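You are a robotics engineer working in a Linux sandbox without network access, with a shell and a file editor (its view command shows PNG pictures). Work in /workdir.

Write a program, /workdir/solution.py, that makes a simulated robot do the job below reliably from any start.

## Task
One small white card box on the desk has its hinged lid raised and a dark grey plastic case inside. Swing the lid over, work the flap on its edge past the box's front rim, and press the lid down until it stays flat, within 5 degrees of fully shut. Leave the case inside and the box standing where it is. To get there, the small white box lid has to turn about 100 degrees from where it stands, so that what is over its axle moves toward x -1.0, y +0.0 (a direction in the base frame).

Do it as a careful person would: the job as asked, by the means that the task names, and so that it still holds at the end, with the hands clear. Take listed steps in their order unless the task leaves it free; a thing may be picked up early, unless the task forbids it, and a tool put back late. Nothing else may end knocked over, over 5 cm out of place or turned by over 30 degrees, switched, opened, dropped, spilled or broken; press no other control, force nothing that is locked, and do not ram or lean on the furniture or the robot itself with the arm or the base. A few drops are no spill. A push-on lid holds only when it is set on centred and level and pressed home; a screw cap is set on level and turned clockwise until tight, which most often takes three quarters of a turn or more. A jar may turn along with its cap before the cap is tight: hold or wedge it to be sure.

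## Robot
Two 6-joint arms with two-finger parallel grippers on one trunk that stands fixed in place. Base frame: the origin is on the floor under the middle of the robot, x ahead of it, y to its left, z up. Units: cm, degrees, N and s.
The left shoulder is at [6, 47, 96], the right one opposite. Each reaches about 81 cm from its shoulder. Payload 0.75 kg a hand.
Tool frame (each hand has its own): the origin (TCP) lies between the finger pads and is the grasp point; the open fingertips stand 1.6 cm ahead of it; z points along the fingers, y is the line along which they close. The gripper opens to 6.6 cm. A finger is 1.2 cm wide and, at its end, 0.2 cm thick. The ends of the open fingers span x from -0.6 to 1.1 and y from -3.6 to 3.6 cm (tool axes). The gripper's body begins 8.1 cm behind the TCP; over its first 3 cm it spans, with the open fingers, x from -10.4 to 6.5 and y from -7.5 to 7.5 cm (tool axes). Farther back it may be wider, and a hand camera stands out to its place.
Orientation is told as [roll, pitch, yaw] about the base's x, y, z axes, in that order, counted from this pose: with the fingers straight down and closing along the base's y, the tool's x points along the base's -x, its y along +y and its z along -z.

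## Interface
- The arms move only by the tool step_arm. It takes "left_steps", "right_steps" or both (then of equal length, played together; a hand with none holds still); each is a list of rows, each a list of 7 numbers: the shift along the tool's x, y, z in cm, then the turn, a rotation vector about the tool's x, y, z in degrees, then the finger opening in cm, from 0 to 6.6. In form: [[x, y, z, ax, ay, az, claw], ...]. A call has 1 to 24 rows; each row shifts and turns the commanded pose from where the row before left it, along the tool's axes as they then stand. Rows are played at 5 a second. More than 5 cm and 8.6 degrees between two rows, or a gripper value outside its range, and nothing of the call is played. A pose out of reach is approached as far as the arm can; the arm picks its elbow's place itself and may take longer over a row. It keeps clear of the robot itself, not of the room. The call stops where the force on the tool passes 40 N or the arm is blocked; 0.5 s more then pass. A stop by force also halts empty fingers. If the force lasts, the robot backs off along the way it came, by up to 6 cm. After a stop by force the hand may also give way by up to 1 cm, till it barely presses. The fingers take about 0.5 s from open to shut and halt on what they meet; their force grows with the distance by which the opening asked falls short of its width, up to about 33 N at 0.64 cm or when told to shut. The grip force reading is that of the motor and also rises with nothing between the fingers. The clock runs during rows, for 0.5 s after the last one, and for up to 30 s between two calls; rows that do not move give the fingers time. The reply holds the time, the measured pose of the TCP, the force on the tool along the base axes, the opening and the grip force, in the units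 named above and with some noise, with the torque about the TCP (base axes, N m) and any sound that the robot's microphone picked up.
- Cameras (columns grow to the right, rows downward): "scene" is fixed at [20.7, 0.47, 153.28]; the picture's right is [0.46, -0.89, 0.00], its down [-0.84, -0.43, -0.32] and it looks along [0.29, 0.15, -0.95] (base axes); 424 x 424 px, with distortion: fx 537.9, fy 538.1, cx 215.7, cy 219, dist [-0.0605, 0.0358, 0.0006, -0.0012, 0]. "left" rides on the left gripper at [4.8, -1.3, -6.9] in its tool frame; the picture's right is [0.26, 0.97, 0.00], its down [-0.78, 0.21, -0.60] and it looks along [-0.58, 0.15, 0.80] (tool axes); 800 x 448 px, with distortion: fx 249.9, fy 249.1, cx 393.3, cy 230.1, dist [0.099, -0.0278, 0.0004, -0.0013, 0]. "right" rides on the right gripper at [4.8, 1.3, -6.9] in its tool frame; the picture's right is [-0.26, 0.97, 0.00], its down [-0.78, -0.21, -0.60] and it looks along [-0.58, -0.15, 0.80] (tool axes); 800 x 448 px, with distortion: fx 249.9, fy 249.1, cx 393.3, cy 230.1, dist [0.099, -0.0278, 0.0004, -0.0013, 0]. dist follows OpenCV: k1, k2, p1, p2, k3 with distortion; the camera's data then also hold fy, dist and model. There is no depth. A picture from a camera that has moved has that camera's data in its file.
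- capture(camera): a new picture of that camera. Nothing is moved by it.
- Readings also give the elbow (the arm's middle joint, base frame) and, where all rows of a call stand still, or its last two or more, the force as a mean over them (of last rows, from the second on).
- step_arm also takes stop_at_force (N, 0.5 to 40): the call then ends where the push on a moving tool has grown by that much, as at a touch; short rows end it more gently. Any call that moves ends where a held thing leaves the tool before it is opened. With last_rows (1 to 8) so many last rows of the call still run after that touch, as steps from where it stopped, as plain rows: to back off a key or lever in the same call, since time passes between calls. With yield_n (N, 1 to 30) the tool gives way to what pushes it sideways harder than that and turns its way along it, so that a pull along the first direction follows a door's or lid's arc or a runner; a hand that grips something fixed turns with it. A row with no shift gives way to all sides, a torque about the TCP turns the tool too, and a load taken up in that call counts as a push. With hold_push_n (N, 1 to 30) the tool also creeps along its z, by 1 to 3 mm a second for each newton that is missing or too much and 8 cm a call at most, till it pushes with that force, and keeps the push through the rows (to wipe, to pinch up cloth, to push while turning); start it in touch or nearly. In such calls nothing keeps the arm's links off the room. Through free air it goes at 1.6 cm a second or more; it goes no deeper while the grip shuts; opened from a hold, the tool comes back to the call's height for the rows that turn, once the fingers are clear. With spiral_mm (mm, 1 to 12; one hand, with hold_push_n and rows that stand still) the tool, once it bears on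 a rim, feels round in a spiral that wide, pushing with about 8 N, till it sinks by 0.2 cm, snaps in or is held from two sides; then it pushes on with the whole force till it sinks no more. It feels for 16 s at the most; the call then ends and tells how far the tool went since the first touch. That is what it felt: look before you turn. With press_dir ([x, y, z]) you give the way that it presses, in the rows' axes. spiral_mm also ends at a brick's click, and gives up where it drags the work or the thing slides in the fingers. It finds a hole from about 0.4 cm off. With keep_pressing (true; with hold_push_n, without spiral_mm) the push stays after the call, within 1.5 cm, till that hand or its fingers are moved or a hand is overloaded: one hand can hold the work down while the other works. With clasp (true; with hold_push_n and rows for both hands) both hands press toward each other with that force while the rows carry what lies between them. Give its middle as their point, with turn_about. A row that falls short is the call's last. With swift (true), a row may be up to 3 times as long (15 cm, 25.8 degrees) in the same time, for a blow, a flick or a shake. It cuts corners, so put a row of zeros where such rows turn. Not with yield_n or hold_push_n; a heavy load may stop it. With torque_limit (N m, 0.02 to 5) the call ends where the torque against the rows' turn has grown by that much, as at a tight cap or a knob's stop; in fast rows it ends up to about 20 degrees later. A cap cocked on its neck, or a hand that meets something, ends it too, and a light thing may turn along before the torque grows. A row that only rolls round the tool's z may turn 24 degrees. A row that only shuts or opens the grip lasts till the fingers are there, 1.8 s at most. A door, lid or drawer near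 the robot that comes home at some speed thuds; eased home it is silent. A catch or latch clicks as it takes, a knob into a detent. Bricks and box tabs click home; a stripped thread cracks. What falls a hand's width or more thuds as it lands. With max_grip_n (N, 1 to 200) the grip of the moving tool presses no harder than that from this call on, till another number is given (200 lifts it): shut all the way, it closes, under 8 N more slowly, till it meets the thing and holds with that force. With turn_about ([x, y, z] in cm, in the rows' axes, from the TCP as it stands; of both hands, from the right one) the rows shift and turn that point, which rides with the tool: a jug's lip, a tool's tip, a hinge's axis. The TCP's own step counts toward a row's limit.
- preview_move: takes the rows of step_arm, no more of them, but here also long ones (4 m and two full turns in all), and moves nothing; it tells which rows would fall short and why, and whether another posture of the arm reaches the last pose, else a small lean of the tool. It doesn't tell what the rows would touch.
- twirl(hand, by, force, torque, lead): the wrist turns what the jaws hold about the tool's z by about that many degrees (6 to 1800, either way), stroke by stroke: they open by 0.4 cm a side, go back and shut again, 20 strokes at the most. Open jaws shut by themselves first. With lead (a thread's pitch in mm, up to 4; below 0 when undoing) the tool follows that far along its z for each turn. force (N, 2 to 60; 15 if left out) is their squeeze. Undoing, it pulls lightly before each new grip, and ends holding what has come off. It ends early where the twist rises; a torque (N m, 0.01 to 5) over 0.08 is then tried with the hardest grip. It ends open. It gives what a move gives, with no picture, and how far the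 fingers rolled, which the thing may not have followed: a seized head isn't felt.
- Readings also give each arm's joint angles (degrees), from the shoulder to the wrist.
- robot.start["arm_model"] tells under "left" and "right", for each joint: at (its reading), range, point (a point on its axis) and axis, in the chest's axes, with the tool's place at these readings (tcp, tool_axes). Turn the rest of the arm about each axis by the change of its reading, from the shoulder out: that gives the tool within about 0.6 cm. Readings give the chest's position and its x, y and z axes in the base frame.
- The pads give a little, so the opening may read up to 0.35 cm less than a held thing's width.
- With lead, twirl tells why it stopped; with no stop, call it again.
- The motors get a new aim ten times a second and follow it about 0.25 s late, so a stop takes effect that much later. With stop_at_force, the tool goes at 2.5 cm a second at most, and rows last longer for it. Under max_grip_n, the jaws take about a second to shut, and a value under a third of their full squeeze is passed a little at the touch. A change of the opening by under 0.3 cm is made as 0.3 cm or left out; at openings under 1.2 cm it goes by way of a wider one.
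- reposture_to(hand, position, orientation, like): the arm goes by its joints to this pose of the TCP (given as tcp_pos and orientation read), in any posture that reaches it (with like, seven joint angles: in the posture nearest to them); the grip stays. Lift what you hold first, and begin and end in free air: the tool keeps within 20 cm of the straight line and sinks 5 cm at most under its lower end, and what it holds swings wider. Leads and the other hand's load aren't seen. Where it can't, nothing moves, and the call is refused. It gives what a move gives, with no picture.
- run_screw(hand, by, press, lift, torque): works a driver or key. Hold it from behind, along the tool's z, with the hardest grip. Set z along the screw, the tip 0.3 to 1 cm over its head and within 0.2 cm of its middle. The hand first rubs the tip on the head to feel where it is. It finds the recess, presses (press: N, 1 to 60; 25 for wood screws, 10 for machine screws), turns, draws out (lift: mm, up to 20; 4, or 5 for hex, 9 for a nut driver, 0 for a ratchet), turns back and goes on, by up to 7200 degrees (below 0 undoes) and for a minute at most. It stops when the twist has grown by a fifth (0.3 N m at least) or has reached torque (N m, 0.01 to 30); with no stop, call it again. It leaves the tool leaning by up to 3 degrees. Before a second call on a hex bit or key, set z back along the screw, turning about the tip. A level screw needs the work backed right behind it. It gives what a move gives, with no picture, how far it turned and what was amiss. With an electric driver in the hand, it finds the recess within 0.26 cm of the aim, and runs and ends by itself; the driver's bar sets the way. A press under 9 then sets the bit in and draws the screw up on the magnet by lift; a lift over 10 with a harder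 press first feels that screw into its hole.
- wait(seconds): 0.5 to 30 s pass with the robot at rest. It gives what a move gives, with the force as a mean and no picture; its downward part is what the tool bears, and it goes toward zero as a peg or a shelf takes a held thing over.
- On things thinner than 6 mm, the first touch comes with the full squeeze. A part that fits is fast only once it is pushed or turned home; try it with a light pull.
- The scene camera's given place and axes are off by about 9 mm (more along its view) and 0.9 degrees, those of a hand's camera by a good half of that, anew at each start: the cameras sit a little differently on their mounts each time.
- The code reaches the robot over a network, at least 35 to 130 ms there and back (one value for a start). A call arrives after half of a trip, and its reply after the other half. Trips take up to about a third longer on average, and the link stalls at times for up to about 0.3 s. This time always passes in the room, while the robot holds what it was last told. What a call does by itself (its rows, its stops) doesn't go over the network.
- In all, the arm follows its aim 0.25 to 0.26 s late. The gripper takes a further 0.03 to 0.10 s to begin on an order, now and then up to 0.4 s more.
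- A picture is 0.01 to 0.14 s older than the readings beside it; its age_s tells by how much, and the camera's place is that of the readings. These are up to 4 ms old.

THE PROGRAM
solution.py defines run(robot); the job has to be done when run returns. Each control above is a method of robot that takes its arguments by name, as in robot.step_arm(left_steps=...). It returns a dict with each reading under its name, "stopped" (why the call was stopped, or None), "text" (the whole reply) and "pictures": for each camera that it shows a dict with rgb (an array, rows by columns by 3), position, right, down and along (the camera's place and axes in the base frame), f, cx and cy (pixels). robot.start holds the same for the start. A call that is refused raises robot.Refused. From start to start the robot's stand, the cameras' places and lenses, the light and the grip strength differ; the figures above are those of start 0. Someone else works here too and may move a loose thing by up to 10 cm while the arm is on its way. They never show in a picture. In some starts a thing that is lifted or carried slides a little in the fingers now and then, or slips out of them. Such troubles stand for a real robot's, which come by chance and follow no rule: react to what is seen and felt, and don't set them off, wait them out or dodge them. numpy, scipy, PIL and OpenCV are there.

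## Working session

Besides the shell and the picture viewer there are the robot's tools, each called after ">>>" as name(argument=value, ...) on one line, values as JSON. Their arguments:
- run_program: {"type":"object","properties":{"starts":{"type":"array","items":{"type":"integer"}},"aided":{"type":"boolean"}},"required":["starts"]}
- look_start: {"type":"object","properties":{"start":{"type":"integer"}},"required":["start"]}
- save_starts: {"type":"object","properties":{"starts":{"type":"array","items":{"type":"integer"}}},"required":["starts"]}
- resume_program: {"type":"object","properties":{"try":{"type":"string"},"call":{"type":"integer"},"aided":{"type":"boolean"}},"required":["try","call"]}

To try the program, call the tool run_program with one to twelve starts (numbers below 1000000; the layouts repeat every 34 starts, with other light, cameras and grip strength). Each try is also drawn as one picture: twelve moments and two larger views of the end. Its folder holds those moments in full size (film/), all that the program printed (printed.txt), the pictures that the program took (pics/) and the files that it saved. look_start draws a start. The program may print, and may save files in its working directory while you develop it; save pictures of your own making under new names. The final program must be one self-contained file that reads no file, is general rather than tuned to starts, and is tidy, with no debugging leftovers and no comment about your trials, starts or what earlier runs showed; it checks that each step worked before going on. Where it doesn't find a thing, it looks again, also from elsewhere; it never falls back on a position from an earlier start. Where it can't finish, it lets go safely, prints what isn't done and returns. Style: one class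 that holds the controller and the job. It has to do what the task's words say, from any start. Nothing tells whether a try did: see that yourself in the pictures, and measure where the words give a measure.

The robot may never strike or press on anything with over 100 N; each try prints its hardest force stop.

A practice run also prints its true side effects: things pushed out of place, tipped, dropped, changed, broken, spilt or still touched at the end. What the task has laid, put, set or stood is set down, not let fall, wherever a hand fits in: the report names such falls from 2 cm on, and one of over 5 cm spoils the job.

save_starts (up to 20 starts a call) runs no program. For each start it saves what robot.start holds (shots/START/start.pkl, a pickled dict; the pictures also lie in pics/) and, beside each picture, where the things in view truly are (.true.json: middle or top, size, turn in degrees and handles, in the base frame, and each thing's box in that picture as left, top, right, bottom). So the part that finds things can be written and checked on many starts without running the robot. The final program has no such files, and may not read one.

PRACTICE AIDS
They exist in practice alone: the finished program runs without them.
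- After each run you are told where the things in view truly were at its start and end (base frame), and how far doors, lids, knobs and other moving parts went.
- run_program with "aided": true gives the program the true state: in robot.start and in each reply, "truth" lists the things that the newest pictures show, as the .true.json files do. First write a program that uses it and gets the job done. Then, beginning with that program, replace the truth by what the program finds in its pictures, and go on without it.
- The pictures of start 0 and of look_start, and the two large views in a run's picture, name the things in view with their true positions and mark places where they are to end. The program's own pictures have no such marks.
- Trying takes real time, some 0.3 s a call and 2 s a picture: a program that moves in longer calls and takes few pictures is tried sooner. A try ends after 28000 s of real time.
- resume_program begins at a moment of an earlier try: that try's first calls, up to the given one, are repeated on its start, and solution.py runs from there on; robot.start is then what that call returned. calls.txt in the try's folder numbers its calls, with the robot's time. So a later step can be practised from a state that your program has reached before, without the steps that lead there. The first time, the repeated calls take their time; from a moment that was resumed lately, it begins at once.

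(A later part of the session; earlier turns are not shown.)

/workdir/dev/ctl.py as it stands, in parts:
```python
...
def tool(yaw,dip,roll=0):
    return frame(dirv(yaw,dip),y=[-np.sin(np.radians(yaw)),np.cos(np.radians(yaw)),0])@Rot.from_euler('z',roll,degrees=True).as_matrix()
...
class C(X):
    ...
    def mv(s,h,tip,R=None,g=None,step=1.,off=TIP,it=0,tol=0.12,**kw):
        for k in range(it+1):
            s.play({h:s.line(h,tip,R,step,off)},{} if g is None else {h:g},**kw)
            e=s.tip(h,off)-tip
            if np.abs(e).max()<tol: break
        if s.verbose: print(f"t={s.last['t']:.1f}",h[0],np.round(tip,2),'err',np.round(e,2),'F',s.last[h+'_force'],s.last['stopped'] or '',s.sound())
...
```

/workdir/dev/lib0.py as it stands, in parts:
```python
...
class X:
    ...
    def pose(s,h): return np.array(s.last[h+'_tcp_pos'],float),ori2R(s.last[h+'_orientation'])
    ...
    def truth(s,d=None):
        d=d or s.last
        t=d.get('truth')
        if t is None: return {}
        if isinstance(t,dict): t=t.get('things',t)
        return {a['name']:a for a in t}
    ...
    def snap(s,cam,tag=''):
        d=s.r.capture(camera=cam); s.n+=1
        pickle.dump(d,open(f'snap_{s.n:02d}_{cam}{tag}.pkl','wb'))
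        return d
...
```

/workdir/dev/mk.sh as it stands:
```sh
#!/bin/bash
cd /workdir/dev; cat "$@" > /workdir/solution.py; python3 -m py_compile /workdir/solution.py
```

View /tmp/m.png

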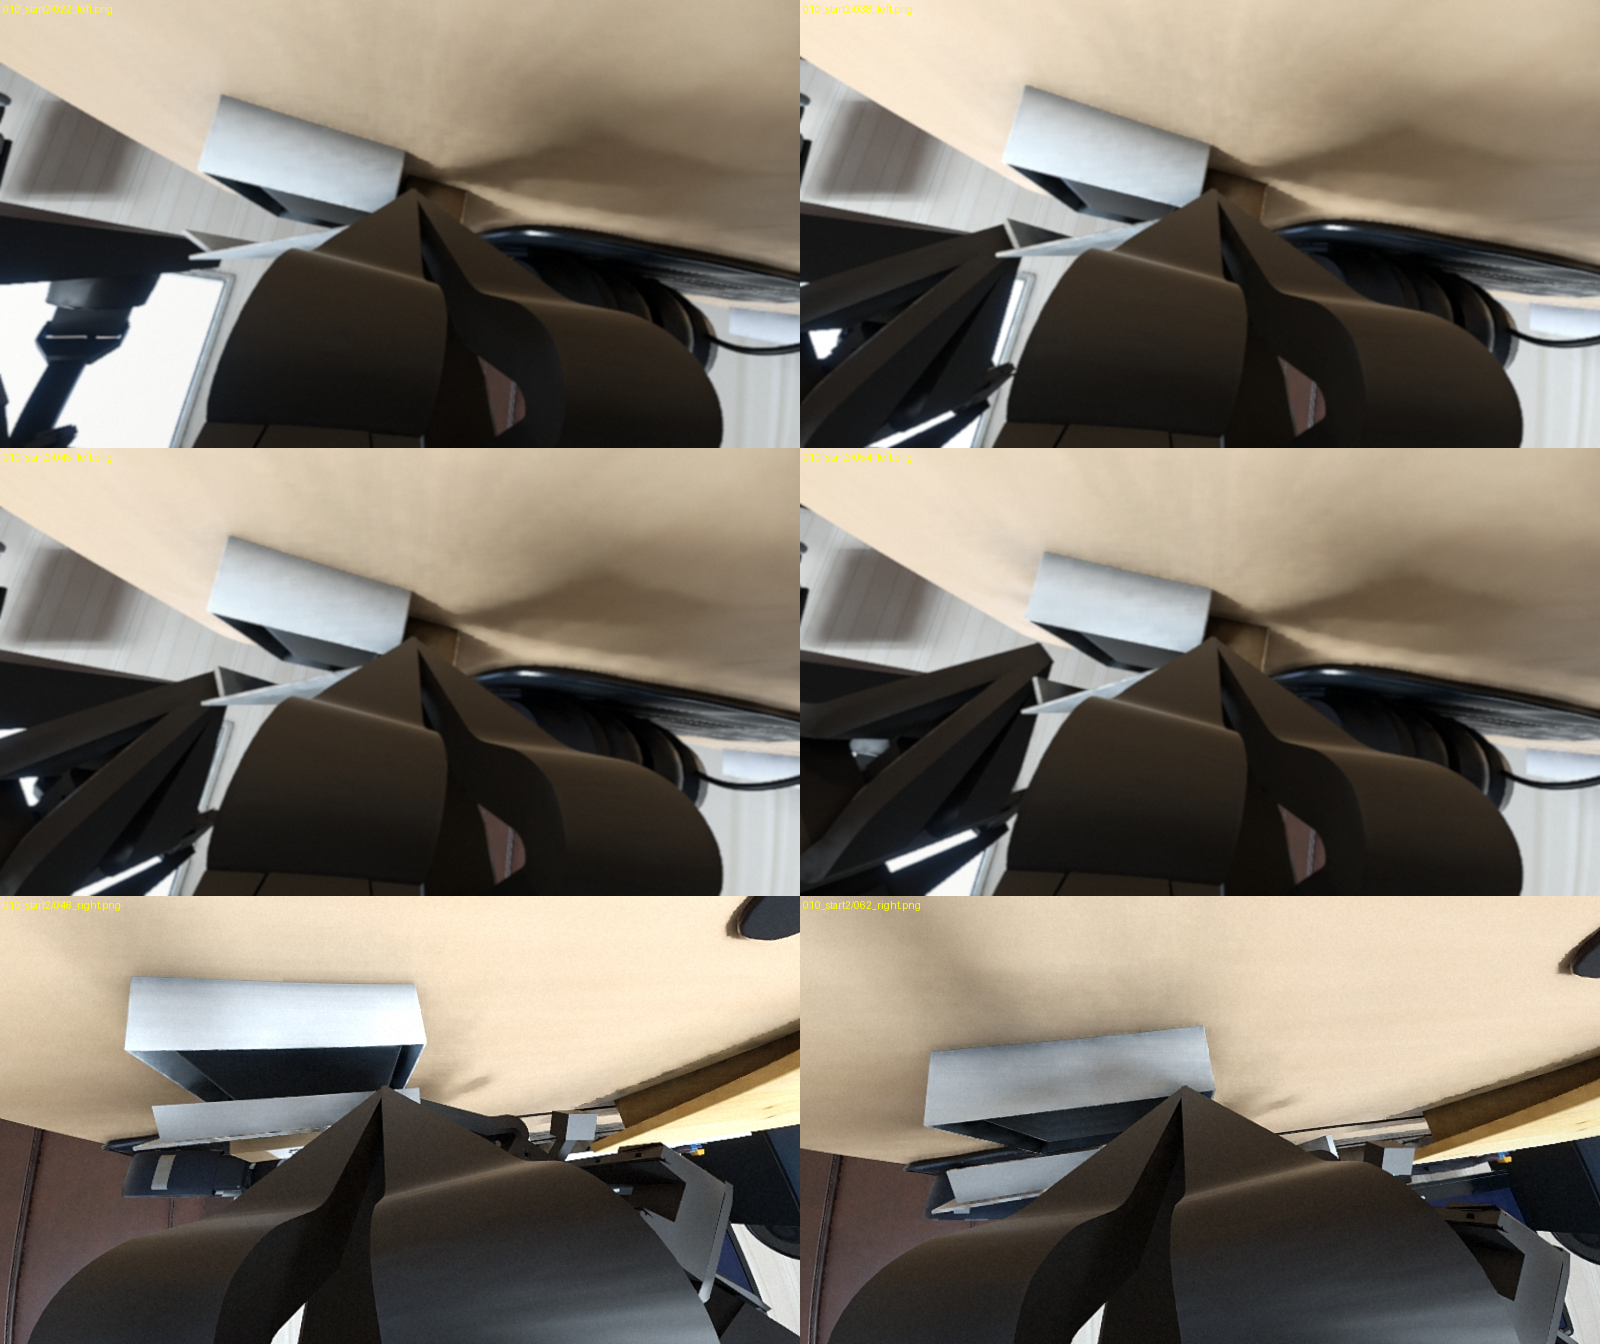

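```bash
cd /workdir; cat > dev/e8.py <<'EOF'
def run(robot):
    x=C(robot); x.verbose=False
    T=x.truth(); H=np.array(T['small white box lid']['pivot'])
    for h,P,R in(('left',H+[-2,14,4],tool(-70,62)),('right',H+[-6,-9,2],tool(70,62))):
        x.mv(h,P+[0,0,6],R,step=3)
        x.mv(h,P,R,step=3)
        for g in (6.6,4.4,2.2,0):
            x.mv(h,P,g=g); x.last=robot.wait(seconds=0.5); d=x.snap(h); c=d['pictures'][h]; p,Rr=x.pose(h)
            print(h,x.last[h+'_gripper_width'],np.round(Rr.T@(c['position']-p),2),np.round(Rr.T@c['along'],4))
        x.mv(h,P+[-5,0,12],R,step=3)
EOF
dev/mk.sh lib0.py kin.py ctl.py e8.py
```

```text
(no output)
```

>>> run_program(starts=[0], aided=true)

```text
start 0: the program ran to its end; ended at 31 s after 30 calls; force stops 0; side effects: none; picture: runs/011_start0/film.png
truly, at the start (base frame, cm): small white box lid middle [54.0, 6.1, 76.4], turned to 99.6 degrees (shut 0.0, open 150.0); small white box tuck flap middle [54.1, 6.1, 79.5], turned to -36.6 degrees (shut -40.0, open 20.0); board case middle [50.5, 6.0, 72.0], turned -90.0 degrees; small white box middle [50.4, 6.0, 71.9], turned -90.0 degrees; brown camera box middle [55.5, 5.1, 73.0], turned -91.0 degrees; brown camera box lid middle [57.0, 5.1, 73.0], turned to -0.0 degrees (shut 0.0, open 150.0); desk crank middle [40.7, 9.6, 60.2], turned to -0.0 degrees (shut 0.0, open 14400.0); headphones middle [69.6, -3.9, 74.4], turned -90.0 degrees; right ear cup middle [66.7, 3.1, 75.6], turned to 0.0 degrees (shut 0.0, open 25.0); computer mouse middle [45.8, 35.5, 59.0], turned -77.0 degrees; left ear cup middle [72.5, 3.1, 75.6], turned to -0.0 degrees (shut 0.0, open -25.0); mouse mat middle [48.9, 35.4, 56.9], turned -90.0 degrees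; headphone pouch middle [74.5, 0.8, 71.2], turned -90.0 degrees
truly, at the end (base frame, cm): small white box lid middle [54.0, 6.1, 76.4], turned to 99.6 degrees (shut 0.0, open 150.0); small white box tuck flap middle [54.1, 6.1, 79.5], turned to -36.6 degrees (shut -40.0, open 20.0); board case middle [50.5, 6.0, 72.0], turned -90.0 degrees; small white box middle [50.4, 6.0, 71.9], turned -90.0 degrees; brown camera box middle [55.5, 5.1, 73.0], turned -91.0 degrees; brown camera box lid middle [57.0, 5.1, 73.0], turned to -0.0 degrees (shut 0.0, open 150.0); right ear cup middle [66.7, 3.1, 75.6], turned to 0.0 degrees (shut 0.0, open 25.0); desk crank middle [40.7, 9.6, 60.2], turned to -0.0 degrees (shut 0.0, open 14400.0); headphones middle [69.6, -3.9, 74.4], turned -90.0 degrees; left ear cup middle [72.5, 3.1, 75.6], turned to -0.0 degrees (shut 0.0, open -25.0); computer mouse middle [45.8, 35.5, 59.0], turned -77.0 degrees; right speaker grille middle [81.1, 28.3, 84.9], turned -91.0 degrees; mouse mat middle [48.9, 35.4, 56.9], turned -90.0 degrees; headphone pouch middle [74.5, 0.8, 71.2], turned -90.0 degrees; right key middle [39.6, 47.0, 59.3], slid to -0.0 (shut 0.0, open 0.4); Up key middle [41.5, 48.9, 59.4], slid to -0.0 (shut 0.0, open 0.4)
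truly, parts that move: small white box lid turns from 0 (shut) to 150 (open) degrees: 99.6 at the start, 99.6 to 99.6 on the way, 99.6 at the end; small white box tuck flap turns from -40 (shut) to 20 (open) degrees: -36.6 at the start, -36.6 to -36.6 on the way, -36.6 at the end; brown camera box lid turns from 0 (shut) to 150 (open) degrees: -0 at the start, -0 to -0 on the way, -0 at the end; desk crank turns from 0 (shut) to 14400 (open) degrees: -0 at the start, -0 to -0 on the way, -0 at the end; right ear cup turns from 0 (shut) to 25 (open) degrees: 0 at the start, 0 to 0 on the way, 0 at the end; left ear cup turns from 0 (shut) to -25 (open) degrees: -0 at the start, -0 to -0 on the way, -0 at the end; right key slides from 0 (shut) to 4 (open) mm: -0 at the start, -0 to -0 on the way, -0 at the end; Up key slides from 0 (shut) to 4 (open) mm: -0 at the start, -0 to -0 on the way, -0 at the end
left 6.59 [ 4.71 -1.2  -6.96] [-0.576   0.1543  0.8028]
left 4.42 [ 4.71 -1.22 -6.97] [-0.5761  0.1543  0.8026]
left 2.21 [ 4.73 -1.21 -6.97] [-0.5771  0.1539  0.8021]
left 0.0 [ 4.73 -1.22 -6.98] [-0.5759  0.154   0.8028]
right 6.59 [ 4.83  1.25 -6.96] [-0.5766 -0.1495  0.8033]
right 4.42 [ 4.84  1.26 -6.98] [-0.5773 -0.15    0.8025]
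right 2.21 [ 4.83  1.27 -7.  ] [-0.5772 -0.1511  0.8025]
right 0.0 [ 4.82  1.29 -6.96] [-0.5758 -0.1508  0.8036]
```

```bash
cd /workdir; python3 - <<'EOF'
from PIL import Image, ImageDraw
import glob, numpy as np
R=sorted(glob.glob('runs/011_start0/pics/*right.png'))[1:];L=sorted(glob.glob('runs/011_start0/pics/*left.png'))[1:]
W=Image.new('RGB',(1600,1340))
for i,f in enumerate((R[0],L[0],R[2],L[2],R[3],L[3])):
    im=np.array(Image.open(f).convert('RGB'))/255.
    W.paste(Image.fromarray((im**0.6*255).astype('uint8')),((i%2)*800,(i//2)*448))
W.save('/tmp/m.png')
EOF
```

```text
(no output)
```

View /tmp/m.png

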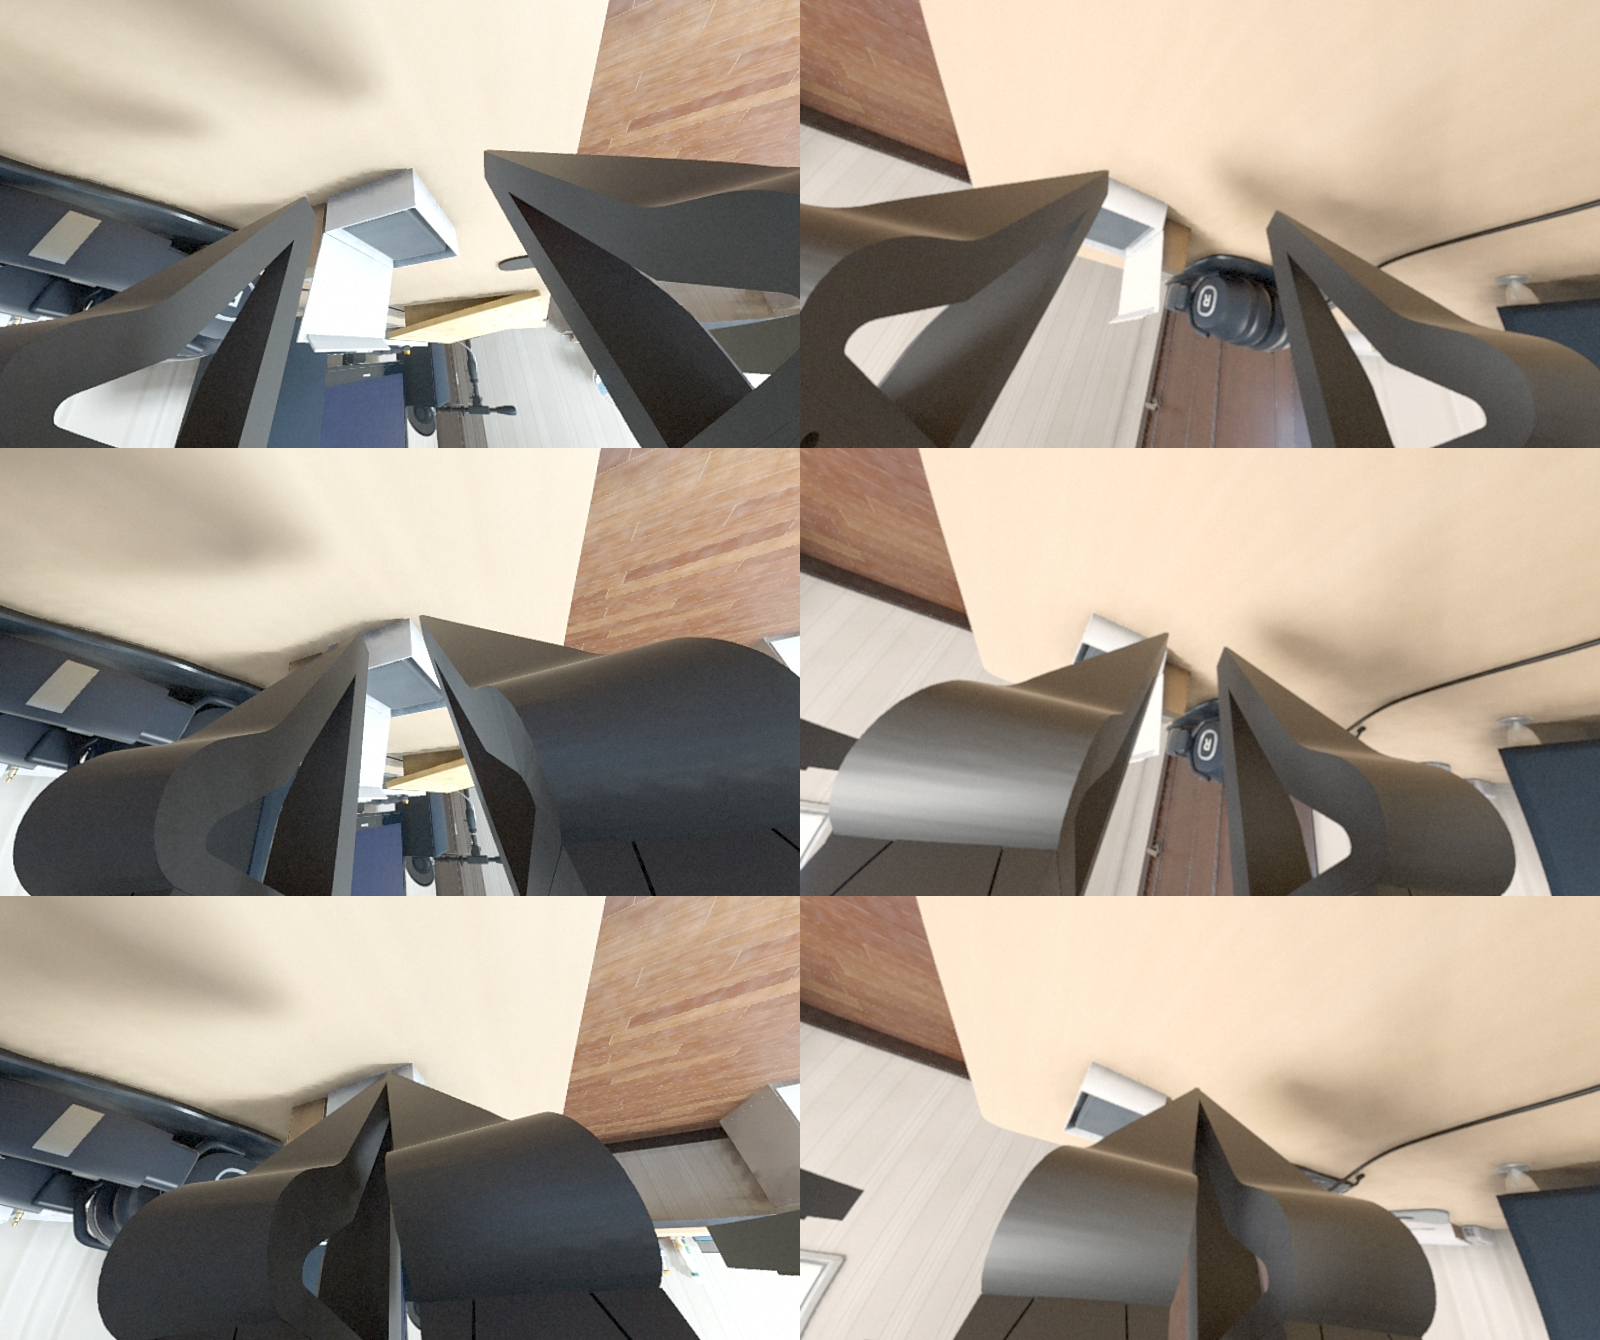

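```bash
cd /workdir; cat > dev/vis.py <<'EOF'
import itertools
def rot(v): return Rot.from_rotvec(np.asarray(v,float),degrees=True).as_matrix()
def project(pic,P):
    z=np.maximum(P[...,2],1e-3); x,y=P[...,0]/z,P[...,1]/z
    r2=np.minimum(x*x+y*y,3.5); k1,k2,p1,p2,k3=pic['dist']
    g=1+r2*(k1+r2*(k2+r2*k3))
    return np.stack([pic['cx']+pic['f']*(x*g+2*p1*x*y+p2*(r2+2*x*x)),pic['cy']+pic['fy']*(y*g+p1*(r2+2*y*y)+2*p2*x*y)],-1)
def sample(img,uv):
    sh=uv.shape[:-1]; m=np.clip(uv,-9,9999).reshape(-1,sh[-1],2).astype(np.float32)
    return cv2.remap(img,m,None,cv2.INTER_LINEAR,borderMode=cv2.BORDER_REPLICATE).reshape(*sh,-1)
def inside(pic,uv,m=4):
    h,w=pic['rgb'].shape[:2]
    return (uv[...,0]>m)&(uv[...,0]<w-m)&(uv[...,1]>m)&(uv[...,1]<h-m)
def axes(pic): return Rot.from_matrix(np.c_[pic['right'],pic['down'],pic['along']]).as_matrix()
def blur(pic,s): return cv2.GaussianBlur(pic['rgb'].astype(np.float32),(0,0),s)
def finger_step(a,b):
    la,lb=a.mean(-1),b.mean(-1)
    return np.clip((lb-la)/(lb+la+40),0,1)*np.clip((170-la)/50,0,1)
def card_step(a,b):
    la,lb=a.mean(-1),b.mean(-1)
    qa=(a[...,2]-a[...,0])/(a[...,2]+a[...,0]+20); qb=(b[...,2]-b[...,0])/(b[...,2]+b[...,0]+20)
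    dl=(la-lb)/(la+lb+40)
    return np.tanh(np.hypot(8*np.maximum(qa-qb,0),6*np.maximum(dl,0)))*np.clip((la-50)/50,0,1)*np.clip((qa+0.14)/0.08,0,1)
def match(img,uv,nrm,reach,step_fn):
    d=np.arange(-reach-2,reach+2.01,0.5)
    pr=sample(img,uv[:,None]+d[None,:,None]*nrm[:,None])
    k=4
    gate=step_fn(pr[:,:-2*k],pr[:,2*k:])
    g=np.linalg.norm(pr[:,k+1:len(d)-k+1]-pr[:,k-1:len(d)-k-1],axis=-1); d=d[k:-k]
    peak=np.zeros(g.shape,bool); peak[:,1:-1]=(g[:,1:-1]>=g[:,:-2])&(g[:,1:-1]>g[:,2:])
    s=gate*np.tanh(g/12)*peak
    i=np.clip((s*np.exp(-0.5*(d/(0.7*reach))**2)).argmax(1),1,len(d)-2); r=np.arange(len(uv))
    a,b,c=g[r,i-1],g[r,i],g[r,i+1]
    return d[i]+0.5*np.clip(0.5*(a-c)/np.minimum(a-2*b+c,-1e-6),-1,1),s[r,i]
# ---- box
D=dict(a=3.1,b=4.6,h=2.5,t=0.08,hx=3.1,hz=2.55,L=6.2,lb=4.6,lt=0.08,fp=5.9,fn=0.0,fb=4.3,fl=1.15)
def parts(lid,flap,D=D):
    th,fa=np.radians([lid,lid+flap]); y=np.array([0,1.,0])
    u=np.array([-np.cos(th),0,np.sin(th)]); n=np.cross(y,u); v=np.array([-np.sin(fa),0,-np.cos(fa)])
    H=np.array([D['hx'],0,D['hz']])
    return [(np.array([0,0,D['h']/2]),np.eye(3),np.array([D['a'],D['b'],D['h']/2])),
            (H+u*D['L']/2,np.c_[u,y,np.cross(u,y)],np.array([D['L']/2,D['lb'],D['lt']/2])),
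            (H+u*D['fp']-n*D['fn']+v*D['fl']/2,np.c_[v,y,np.cross(v,y)],np.array([D['fl']/2,D['fb'],D['lt']/2]))]
def entry(part,eye,P):
    c,R,hs=part; o=(eye-c)@R; d=(P-eye)@R; d=np.where(np.abs(d)<1e-9,1e-9,d)
    t1,t2=(-hs-o)/d,(hs-o)/d; lo=np.minimum(t1,t2); near=lo.max(-1)
    return np.where((near<np.maximum(t1,t2).min(-1))&(near>0),near,np.inf),lo.argmax(-1)
def box_edges(lid,flap,eye,D=D,gap=0.22):
    S=parts(lid,flap,D); out=[]
    for i,(c,R,hs) in enumerate(S):
        e=(eye-c)@R
        for k in range(3):
            a,b=(k+1)%3,(k+2)%3; n=int(2*hs[k]/gap)
            if n<2: continue
            for sa,sb in itertools.product((-1,1),repeat=2):
                fa,fb=sa*e[a]>hs[a],sb*e[b]>hs[b]
                p=np.zeros((n,3)); p[:,k]=(np.arange(n)+0.5)/n*2-1; p[:,a]=sa; p[:,b]=sb
                rim=i==0 and k!=2 and p[0,2]>0 and e[2]>hs[2]
                ins=np.zeros(3)
                if rim:
                    if k==1 and p[0,0]>0: continue
                    ins[1-k]=-p[0,1-k]
                elif fa==fb: continue
                P=c+(p*hs+ins*D['t'])@R.T; m=np.cross(R[:,k],P-eye); m/=np.linalg.norm(m,axis=1)[:,None]
                m*=np.sign(m@ins if rim else ((P-c)*m).sum(1))[:,None]
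                ok=np.ones(n,bool)
                for j in range(3):
                    if j==i: continue
                    ok&=entry(S[j],eye,P)[0]>1-0.12/np.linalg.norm(P-eye,axis=1)
                    t,face=entry(S[j],eye,P+0.1*m)
                    ok&=np.isinf(t)|((j==0)&(face==2))
                out+= [(i,*p[q],*ins,*R[:,k],*m[q]) for q in np.flatnonzero(ok)]
    o=np.array(out); return dict(part=o[:,0].astype(int),loc=o[:,1:4],ins=o[:,4:7],tan=o[:,7:10],out=o[:,10:13])
def edge_points(E,lid,flap,D=D):
    c,R,hs=(np.array(v)[E['part']] for v in zip(*parts(lid,flap,D)))
    return c+np.einsum('nij,nj->ni',R,E['loc']*hs+E['ins']*D['t'])
def normals(see,P,tan,out):
    uv=see(P); t=see(P+0.01*tan)-uv; n=np.c_[-t[:,1],t[:,0]]; n/=np.linalg.norm(n,axis=1)[:,None]+1e-12
    return uv,n*np.sign((n*(see(P+0.01*out)-uv)).sum(1))[:,None]
def solve(model,x,x0,sigma,tgt,nrm,w,scale,it=3):
    for _ in range(it):
        f=lambda x:((model(x)-tgt)*nrm).sum(1)
        r=f(x); J=np.stack([(f(x+1e-3*e)-r)/1e-3 for e in np.eye(len(x))],1)
        W=w/(1+(r/scale)**2)**2/max(scale,1)**2/4
        A=J.T@(J*W[:,None])+np.diag(1/sigma**2)
        x=x-np.linalg.solve(A,J.T@(W*r)+(x-x0)/sigma**2)
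    return x,f(x),np.sqrt(np.diag(np.linalg.inv(A)))
def fit_box(pic,eye,Rc,lid,flap,sigma,mask=None,search=40,D=D):
    """eye,Rc: the camera in the box's frame"""
    def cam(x): Q=rot(x[3:6]); return Q@eye+x[:3],Q@Rc
    def see(x,P): e,R=cam(x); return project(pic,(P-e)@R)
    def edges(x):
        E=box_edges(x[6],x[7],cam(x)[0],D); P=edge_points(E,x[6],x[7],D)
        uv,n=normals(lambda P:see(x,P),P,E['tan'],E['out'])
        return E,uv,n
    def free(uv):
        ok=inside(pic,uv)
        return ok if mask is None else ok&(sample(mask,uv)[...,0]<0.5)
    x=np.r_[np.zeros(6),lid,flap]; x0=x.copy(); sigma=np.array(sigma,float)
    if search:
        E,uv,n=edges(x); g=np.arange(-search,search+1,2.); sh=np.array(list(itertools.product(g,g)))
        img=blur(pic,1.5); U=uv[None]+sh[:,None]
        s=((card_step(sample(img,U-3*n),sample(img,U+3*n))-0.25)*free(U)).sum(1)*np.exp(-0.15*(sh**2).sum(1)/search**2)
        best=sh[s.argmax()]
        x,_,_=solve(lambda x:see(x,edge_points(E,x[6],x[7],D)),x,x0,sigma*np.r_[np.ones(6),.01,.01],uv+best,n,np.ones(len(uv)),30.)
    img=blur(pic,0.7)
    for reach in (12,9,7,5,4,3):
        E,uv,n=edges(x); d,w=match(img,uv,n,reach,card_step); ok=free(uv); w=w*ok
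        x,r,sd=solve(lambda x:see(x,edge_points(E,x[6],x[7],D)),x,x0,sigma,uv+d[:,None]*n,n,w,reach/3)
    good=(np.abs(r)<1.2)&(w>0.2)
    return dict(cam=cam(x),lid=x[6],flap=x[7],sd=sd,E=E,uv=uv,n=n,tgt=uv+d[:,None]*n,ok=ok,good=good,w=w,r=r,x=x,
                q=[(int(good[E['part']==i].sum()),int(ok[E['part']==i].sum())) for i in range(3)])
def draw(pic,res,s=2,crop=True):
    im=cv2.resize(pic['rgb'][...,::-1],None,fx=s,fy=s,interpolation=cv2.INTER_CUBIC)
    for p,ok,g in zip(res['uv'],res['ok'],res['good']):
        if np.abs(p).max()<3000: cv2.circle(im,tuple(np.round((p+0.5)*s-0.5).astype(int)),1,(0,200,0) if g else (0,0,255) if ok else (255,0,255),-1)
    return im
def loadpic(f):
    p=json.load(open(f.replace('.png','.json'))); p={k:np.array(v) if isinstance(v,list) else v for k,v in p.items()}
    p['rgb']=cv2.imread(f)[...,::-1].copy(); return p
EOF
cat > dev/v1.py <<'EOF'
import glob,time
np.set_printoptions(precision=2,suppress=True,linewidth=170)
def g(run,cam,i): return sorted(glob.glob(f'/workdir/runs/{run}/pics/*{cam}.png'))[i]
cases=[(g('009_start2','right',1),[45.4,1,70.7],0,19,36.8),(g('009_start2','left',11),[45.4,1,70.7],0,19,36.8),(g('009_start2','left',10),[45.4,1,70.7],0,22.5,36.8),
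(g('010_start2','left',1),[45.4,1,70.7],0,24.2,36.8),(g('010_start2','right',1),[45.4,1,70.7],0,24.2,36.8),(g('006_start0','right',9),[50.2,6.1,70.7],1,14.3,36.8),
(g('011_start0','right',1),[50.4,6,70.7],0,99.6,36.6),(g('009_start2','left',6),[45.4,1,70.7],0,57.4,36.8),(g('006_start0','right',5),[50.3,6,70.7],1,47.3,36.8)]
ims=[];R=[]
for f,o,yaw,lid,flap in cases:
    pic=loadpic(f); Q=rot([0,0,yaw]); t=time.time()
    r=fit_box(pic,(pic['position']-o)@Q,Q.T@axes(pic),lid,flap,[1,1,1,4,4,4,3,3]); R.append((pic,r,lid,flap))
    print(f[14:],r['x'],r['sd'],r['q'],round(time.time()-t,2))
    im=draw(pic,r); c=(np.median(r['uv'],0)*2).astype(int); x0=np.clip(c[0]-300,0,1000);y0=np.clip(c[1]-220,0,456)
    ims.append(im[y0:y0+440,x0:x0+600])
cv2.imwrite('/tmp/m.png',np.vstack([np.hstack(ims[i:i+3]) for i in(0,3,6)]))
pickle.dump(R,open('/tmp/R.pkl','wb'))
EOF
cat dev/lib0.py dev/vis.py dev/v1.py > /tmp/l.py; python3 /tmp/l.py
```

```text
009_start2/pics/028_right.png [ 0.61  0.08 -0.73 -0.82  0.37  1.02 19.45 37.06] [0.06 0.04 0.04 0.47 0.37 0.55 0.31 2.82] [(111, 116), (100, 100), (38, 47)] 0.34
009_start2/pics/034_left.png [ 0.03 -0.27 -0.09 -1.32  0.35  0.9  18.57 36.66] [0.03 0.1  0.03 0.28 0.33 0.37 0.38 2.87] [(160, 176), (79, 101), (44, 48)] 0.19
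009_start2/pics/023_left.png [-0.31 -0.33 -0.06 -1.62  0.09  1.07 22.75 37.04] [0.03 0.03 0.04 0.3  0.31 0.2  0.29 2.98] [(132, 160), (51, 100), (38, 47)] 0.15
010_start2/pics/022_left.png [-0.15 -0.03  0.14 -1.52  0.82  1.01 24.77 37.07] [0.05 0.06 0.02 0.19 0.39 0.67 0.29 2.23] [(108, 135), (44, 131), (7, 38)] 0.17
010_start2/pics/021_right.png [ 0.67  0.12 -0.66 -1.03  0.34  0.79 24.52 36.51] [0.06 0.04 0.04 0.55 0.33 0.74 0.31 2.6 ] [(118, 126), (100, 100), (37, 47)] 0.15
006_start0/pics/026_right.png [-1.31  0.48 -0.31  1.85 -3.16 -0.15 17.68 36.8 ] [0.31 0.29 0.43 1.9  2.53 2.31 1.29 3.  ] [(14, 85), (21, 100), (0, 46)] 0.14
011_start0/pics/023_right.png [-1.17  1.13 -0.46 -2.11 -4.85  5.73 99.59 35.64] [0.04 0.05 0.04 0.25 0.44 0.29 0.83 2.24] [(169, 188), (62, 99), (34, 47)] 0.21
009_start2/pics/015_left.png [-0.36 -0.37 -0.27  0.47 -0.06  1.01 56.18 36.5 ] [0.03 0.03 0.08 0.6  0.48 0.26 0.53 1.96] [(96, 132), (47, 89), (15, 45)] 0.16
006_start0/pics/016_right.png [ 1.91 -0.2   0.13  0.14  0.38  3.82 47.47 36.69] [0.13 0.14 0.09 0.93 2.84 0.83 2.76 2.82] [(13, 105), (12, 87), (35, 39)] 0.31
```

View /tmp/m.png

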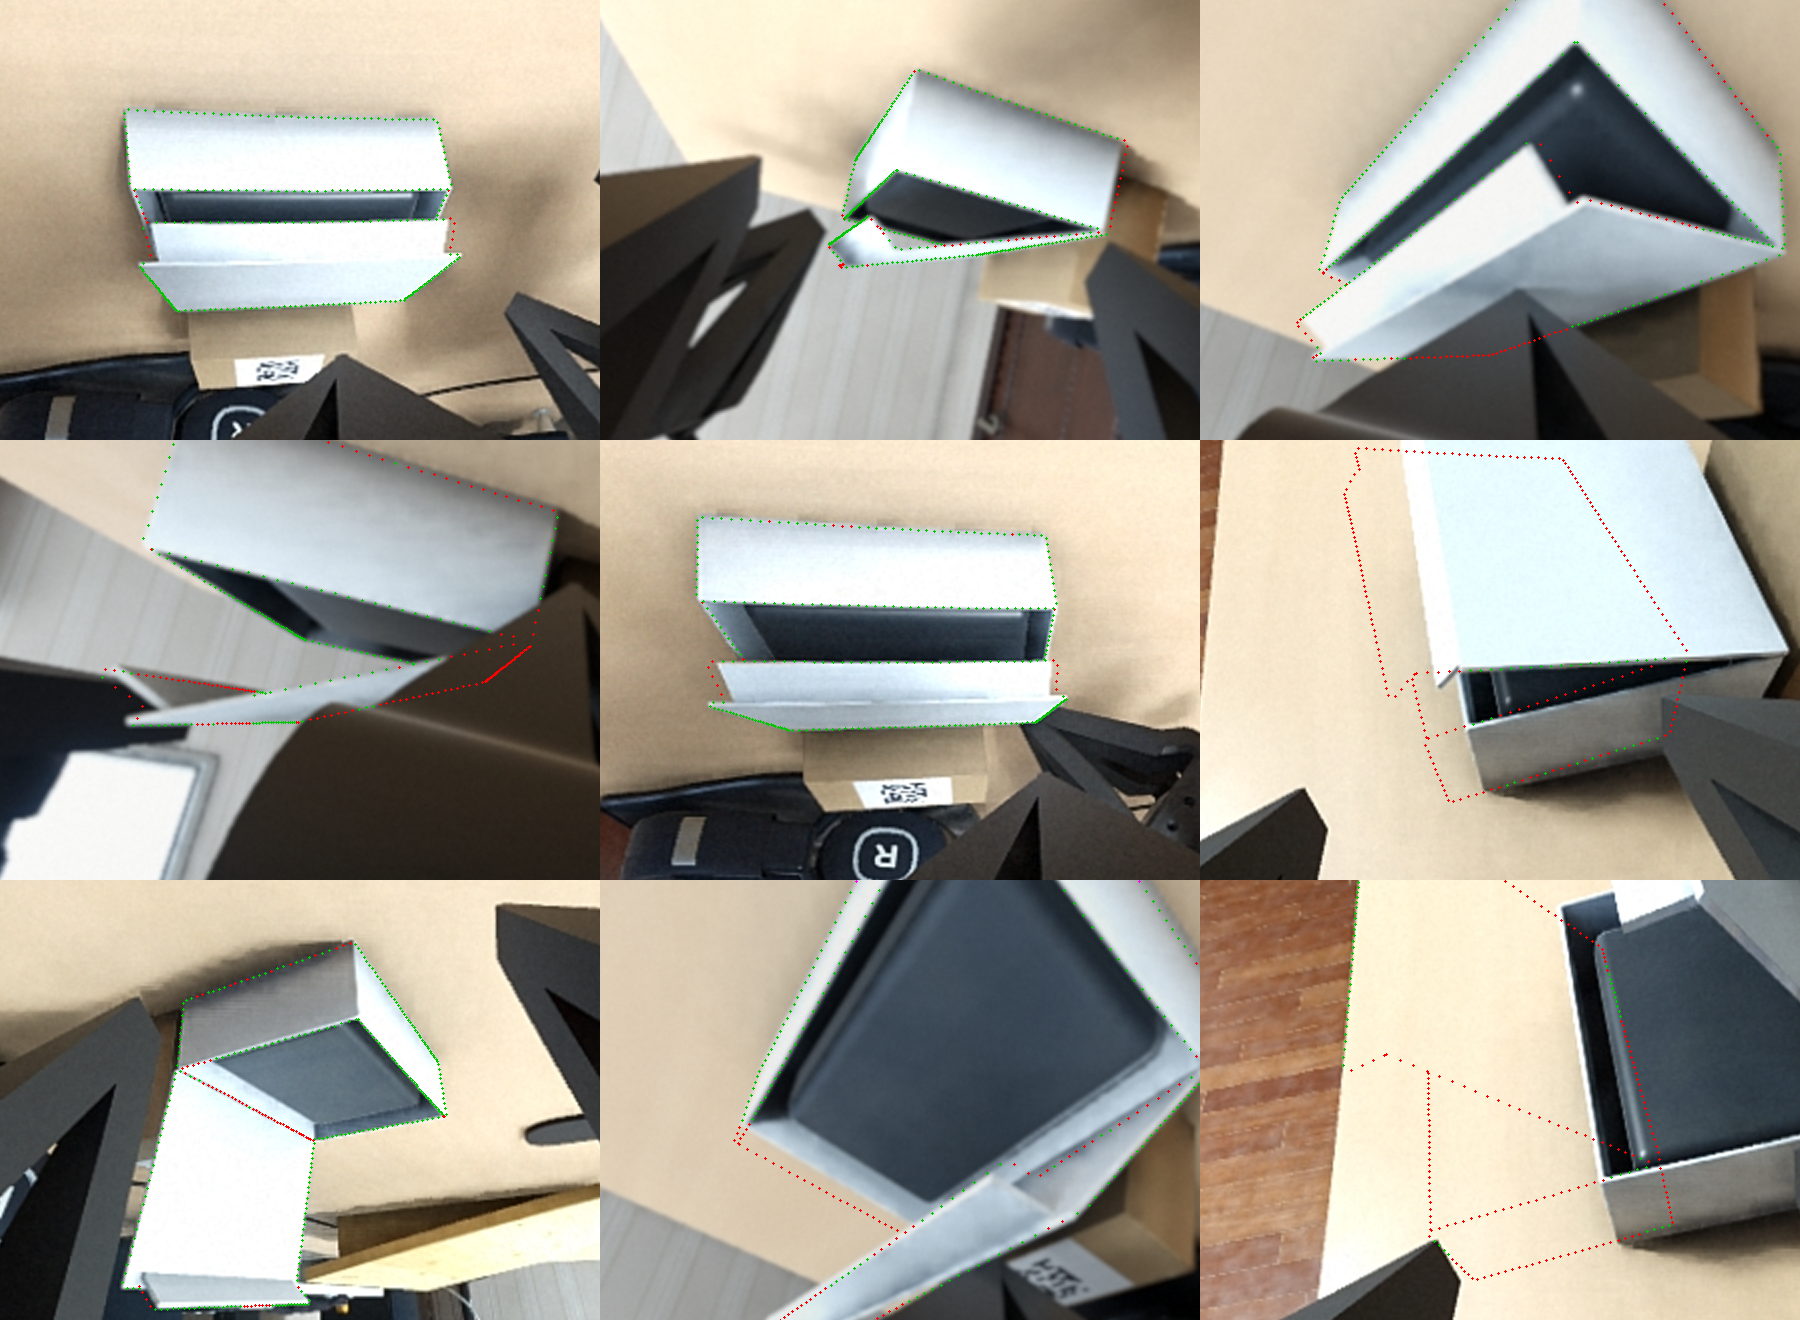

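```bash
cd /workdir; cat > dev/v2.py <<'EOF'
import glob,time
from scipy.optimize import least_squares
np.set_printoptions(precision=2,suppress=True,linewidth=170)
def g(run,cam,i): return sorted(glob.glob(f'/workdir/runs/{run}/pics/*{cam}.png'))[i]
B=[45.4,1,70.7]
cases=[(g('009_start2','right',1),B,0,19,36.8),(g('009_start2','left',11),B,0,19,36.8),(g('009_start2','left',10),B,0,22.5,36.8),(g('009_start2','left',9),B,0,25.8,36.8),(g('009_start2','left',8),B,0,41.3,36.8),
(g('010_start2','left',1),B,0,24.2,36.8),(g('010_start2','left',5),B,0,24.2,30.7),(g('010_start2','left',7),[45.5,1.1,70.7],-1,25.4,9.3),(g('010_start2','right',1),B,0,24.2,36.8),
(g('011_start0','right',1),[50.4,6,70.7],0,99.6,36.6),(g('010_start2','right',4),[46.5,.6,70.7],8,21.5,36.7)]
D['fb']=4.15
keys=['h','t','hx','hz','L','lb','lt','fp','fn','fb','fl']
for it in range(3):
    R=[]
    for f,o,yaw,lid,flap in cases:
        pic=loadpic(f); Q=rot([0,0,yaw])
        r=fit_box(pic,(pic['position']-o)@Q,Q.T@axes(pic),lid,flap,[1,1,1,4,4,4,.05,.05]); R.append((pic,r,lid,flap))
        if it==2: print(f[14:],r['x'],r['q'])
    def res(v):
        Dk={**D,**dict(zip(keys,v))}; out=[]
        for k,(pic,r,lid,flap) in enumerate(R):
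            x=v[len(keys)+6*k:][:6]; e,Rc=r['cam']; Q=rot(x[3:]); P=edge_points(r['E'],lid,flap,Dk)
            out.append(((project(pic,(P-Q@e-x[:3])@Q@Rc)-r['tgt'])*r['n']).sum(1)*np.sqrt(r['w']))
        return np.concatenate(out)
    s=least_squares(res,np.r_[[D[k] for k in keys],np.zeros(6*len(R))],loss='cauchy',f_scale=0.6)
    D.update(zip(keys,s.x)); print({k:round(float(D[k]),3) for k in keys}, np.median(np.abs(s.fun)))
ims=[]
for k in(5,7):
    pic,r=R[k][:2]; im=draw(pic,r,6); c=(np.median(r['uv'][r['E']['part']==2],0)*6).astype(int); ims.append(im[c[1]-450:c[1]+150,c[0]-200:c[0]+500])
cv2.imwrite('/tmp/m.png',np.hstack(ims)[::-1,::-1])
EOF
cat dev/lib0.py dev/vis.py dev/v2.py > /tmp/l.py; time python3 /tmp/l.py
```

```text
{'h': 2.569, 't': 0.104, 'hx': 3.136, 'hz': 2.636, 'L': 6.204, 'lb': 4.606, 'lt': 0.119, 'fp': 5.896, 'fn': 0.069, 'fb': 4.143, 'fl': 1.073} 0.1357905658689584
{'h': 2.585, 't': 0.102, 'hx': 3.131, 'hz': 2.653, 'L': 6.205, 'lb': 4.608, 'lt': 0.121, 'fp': 5.891, 'fn': 0.07, 'fb': 4.141, 'fl': 1.075} 0.1287514944097731
009_start2/pics/028_right.png [ 0.56  0.07 -0.58 -0.91  0.05  0.94 19.   36.8 ] [(109, 116), (101, 101), (45, 45)]
009_start2/pics/034_left.png [-0.03  0.12  0.09 -1.11  0.81  1.   18.99 36.8 ] [(173, 176), (91, 102), (41, 44)]
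009_start2/pics/023_left.png [-0.35 -0.32  0.09 -1.8   0.51  1.04 22.51 36.8 ] [(157, 160), (67, 101), (44, 44)]
009_start2/pics/021_left.png [-0.37 -0.36  0.11 -1.73  0.81  1.03 25.8  36.8 ] [(155, 157), (68, 101), (44, 44)]
009_start2/pics/019_left.png [-0.39 -0.39  0.13 -1.87  0.72  1.06 41.3  36.8 ] [(140, 151), (79, 101), (45, 45)]
010_start2/pics/022_left.png [-0.14 -0.07  0.22 -1.54  0.66  1.09 24.2  36.8 ] [(125, 135), (43, 132), (5, 36)]
010_start2/pics/034_left.png [-0.18 -0.04  0.24 -1.5   0.72  1.16 24.2  30.7 ] [(121, 132), (62, 132), (4, 32)]
010_start2/pics/038_left.png [-0.15  0.    0.23 -1.53  0.57  1.58 25.4   9.3 ] [(128, 135), (57, 131), (4, 41)]
010_start2/pics/021_right.png [ 0.63  0.13 -0.51 -0.99  0.02  0.86 24.2  36.8 ] [(124, 126), (101, 101), (45, 45)]
011_start0/pics/023_right.png [-1.22  1.08 -0.34 -2.19 -4.36  5.83 99.6  36.6 ] [(167, 188), (62, 99), (34, 43)]
010_start2/pics/065_right.png [ 0.65  0.08 -0.57 -0.76  0.48  1.11 21.5  36.7 ] [(85, 160), (26, 117), (21, 40)]
{'h': 2.584, 't': 0.102, 'hx': 3.131, 'hz': 2.652, 'L': 6.202, 'lb': 4.607, 'lt': 0.122, 'fp': 5.886, 'fn': 0.066, 'fb': 4.139, 'fl': 1.081} 0.12675912562239552
real	0m14.340s
user	0m14.007s
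sys	0m0.583s
```

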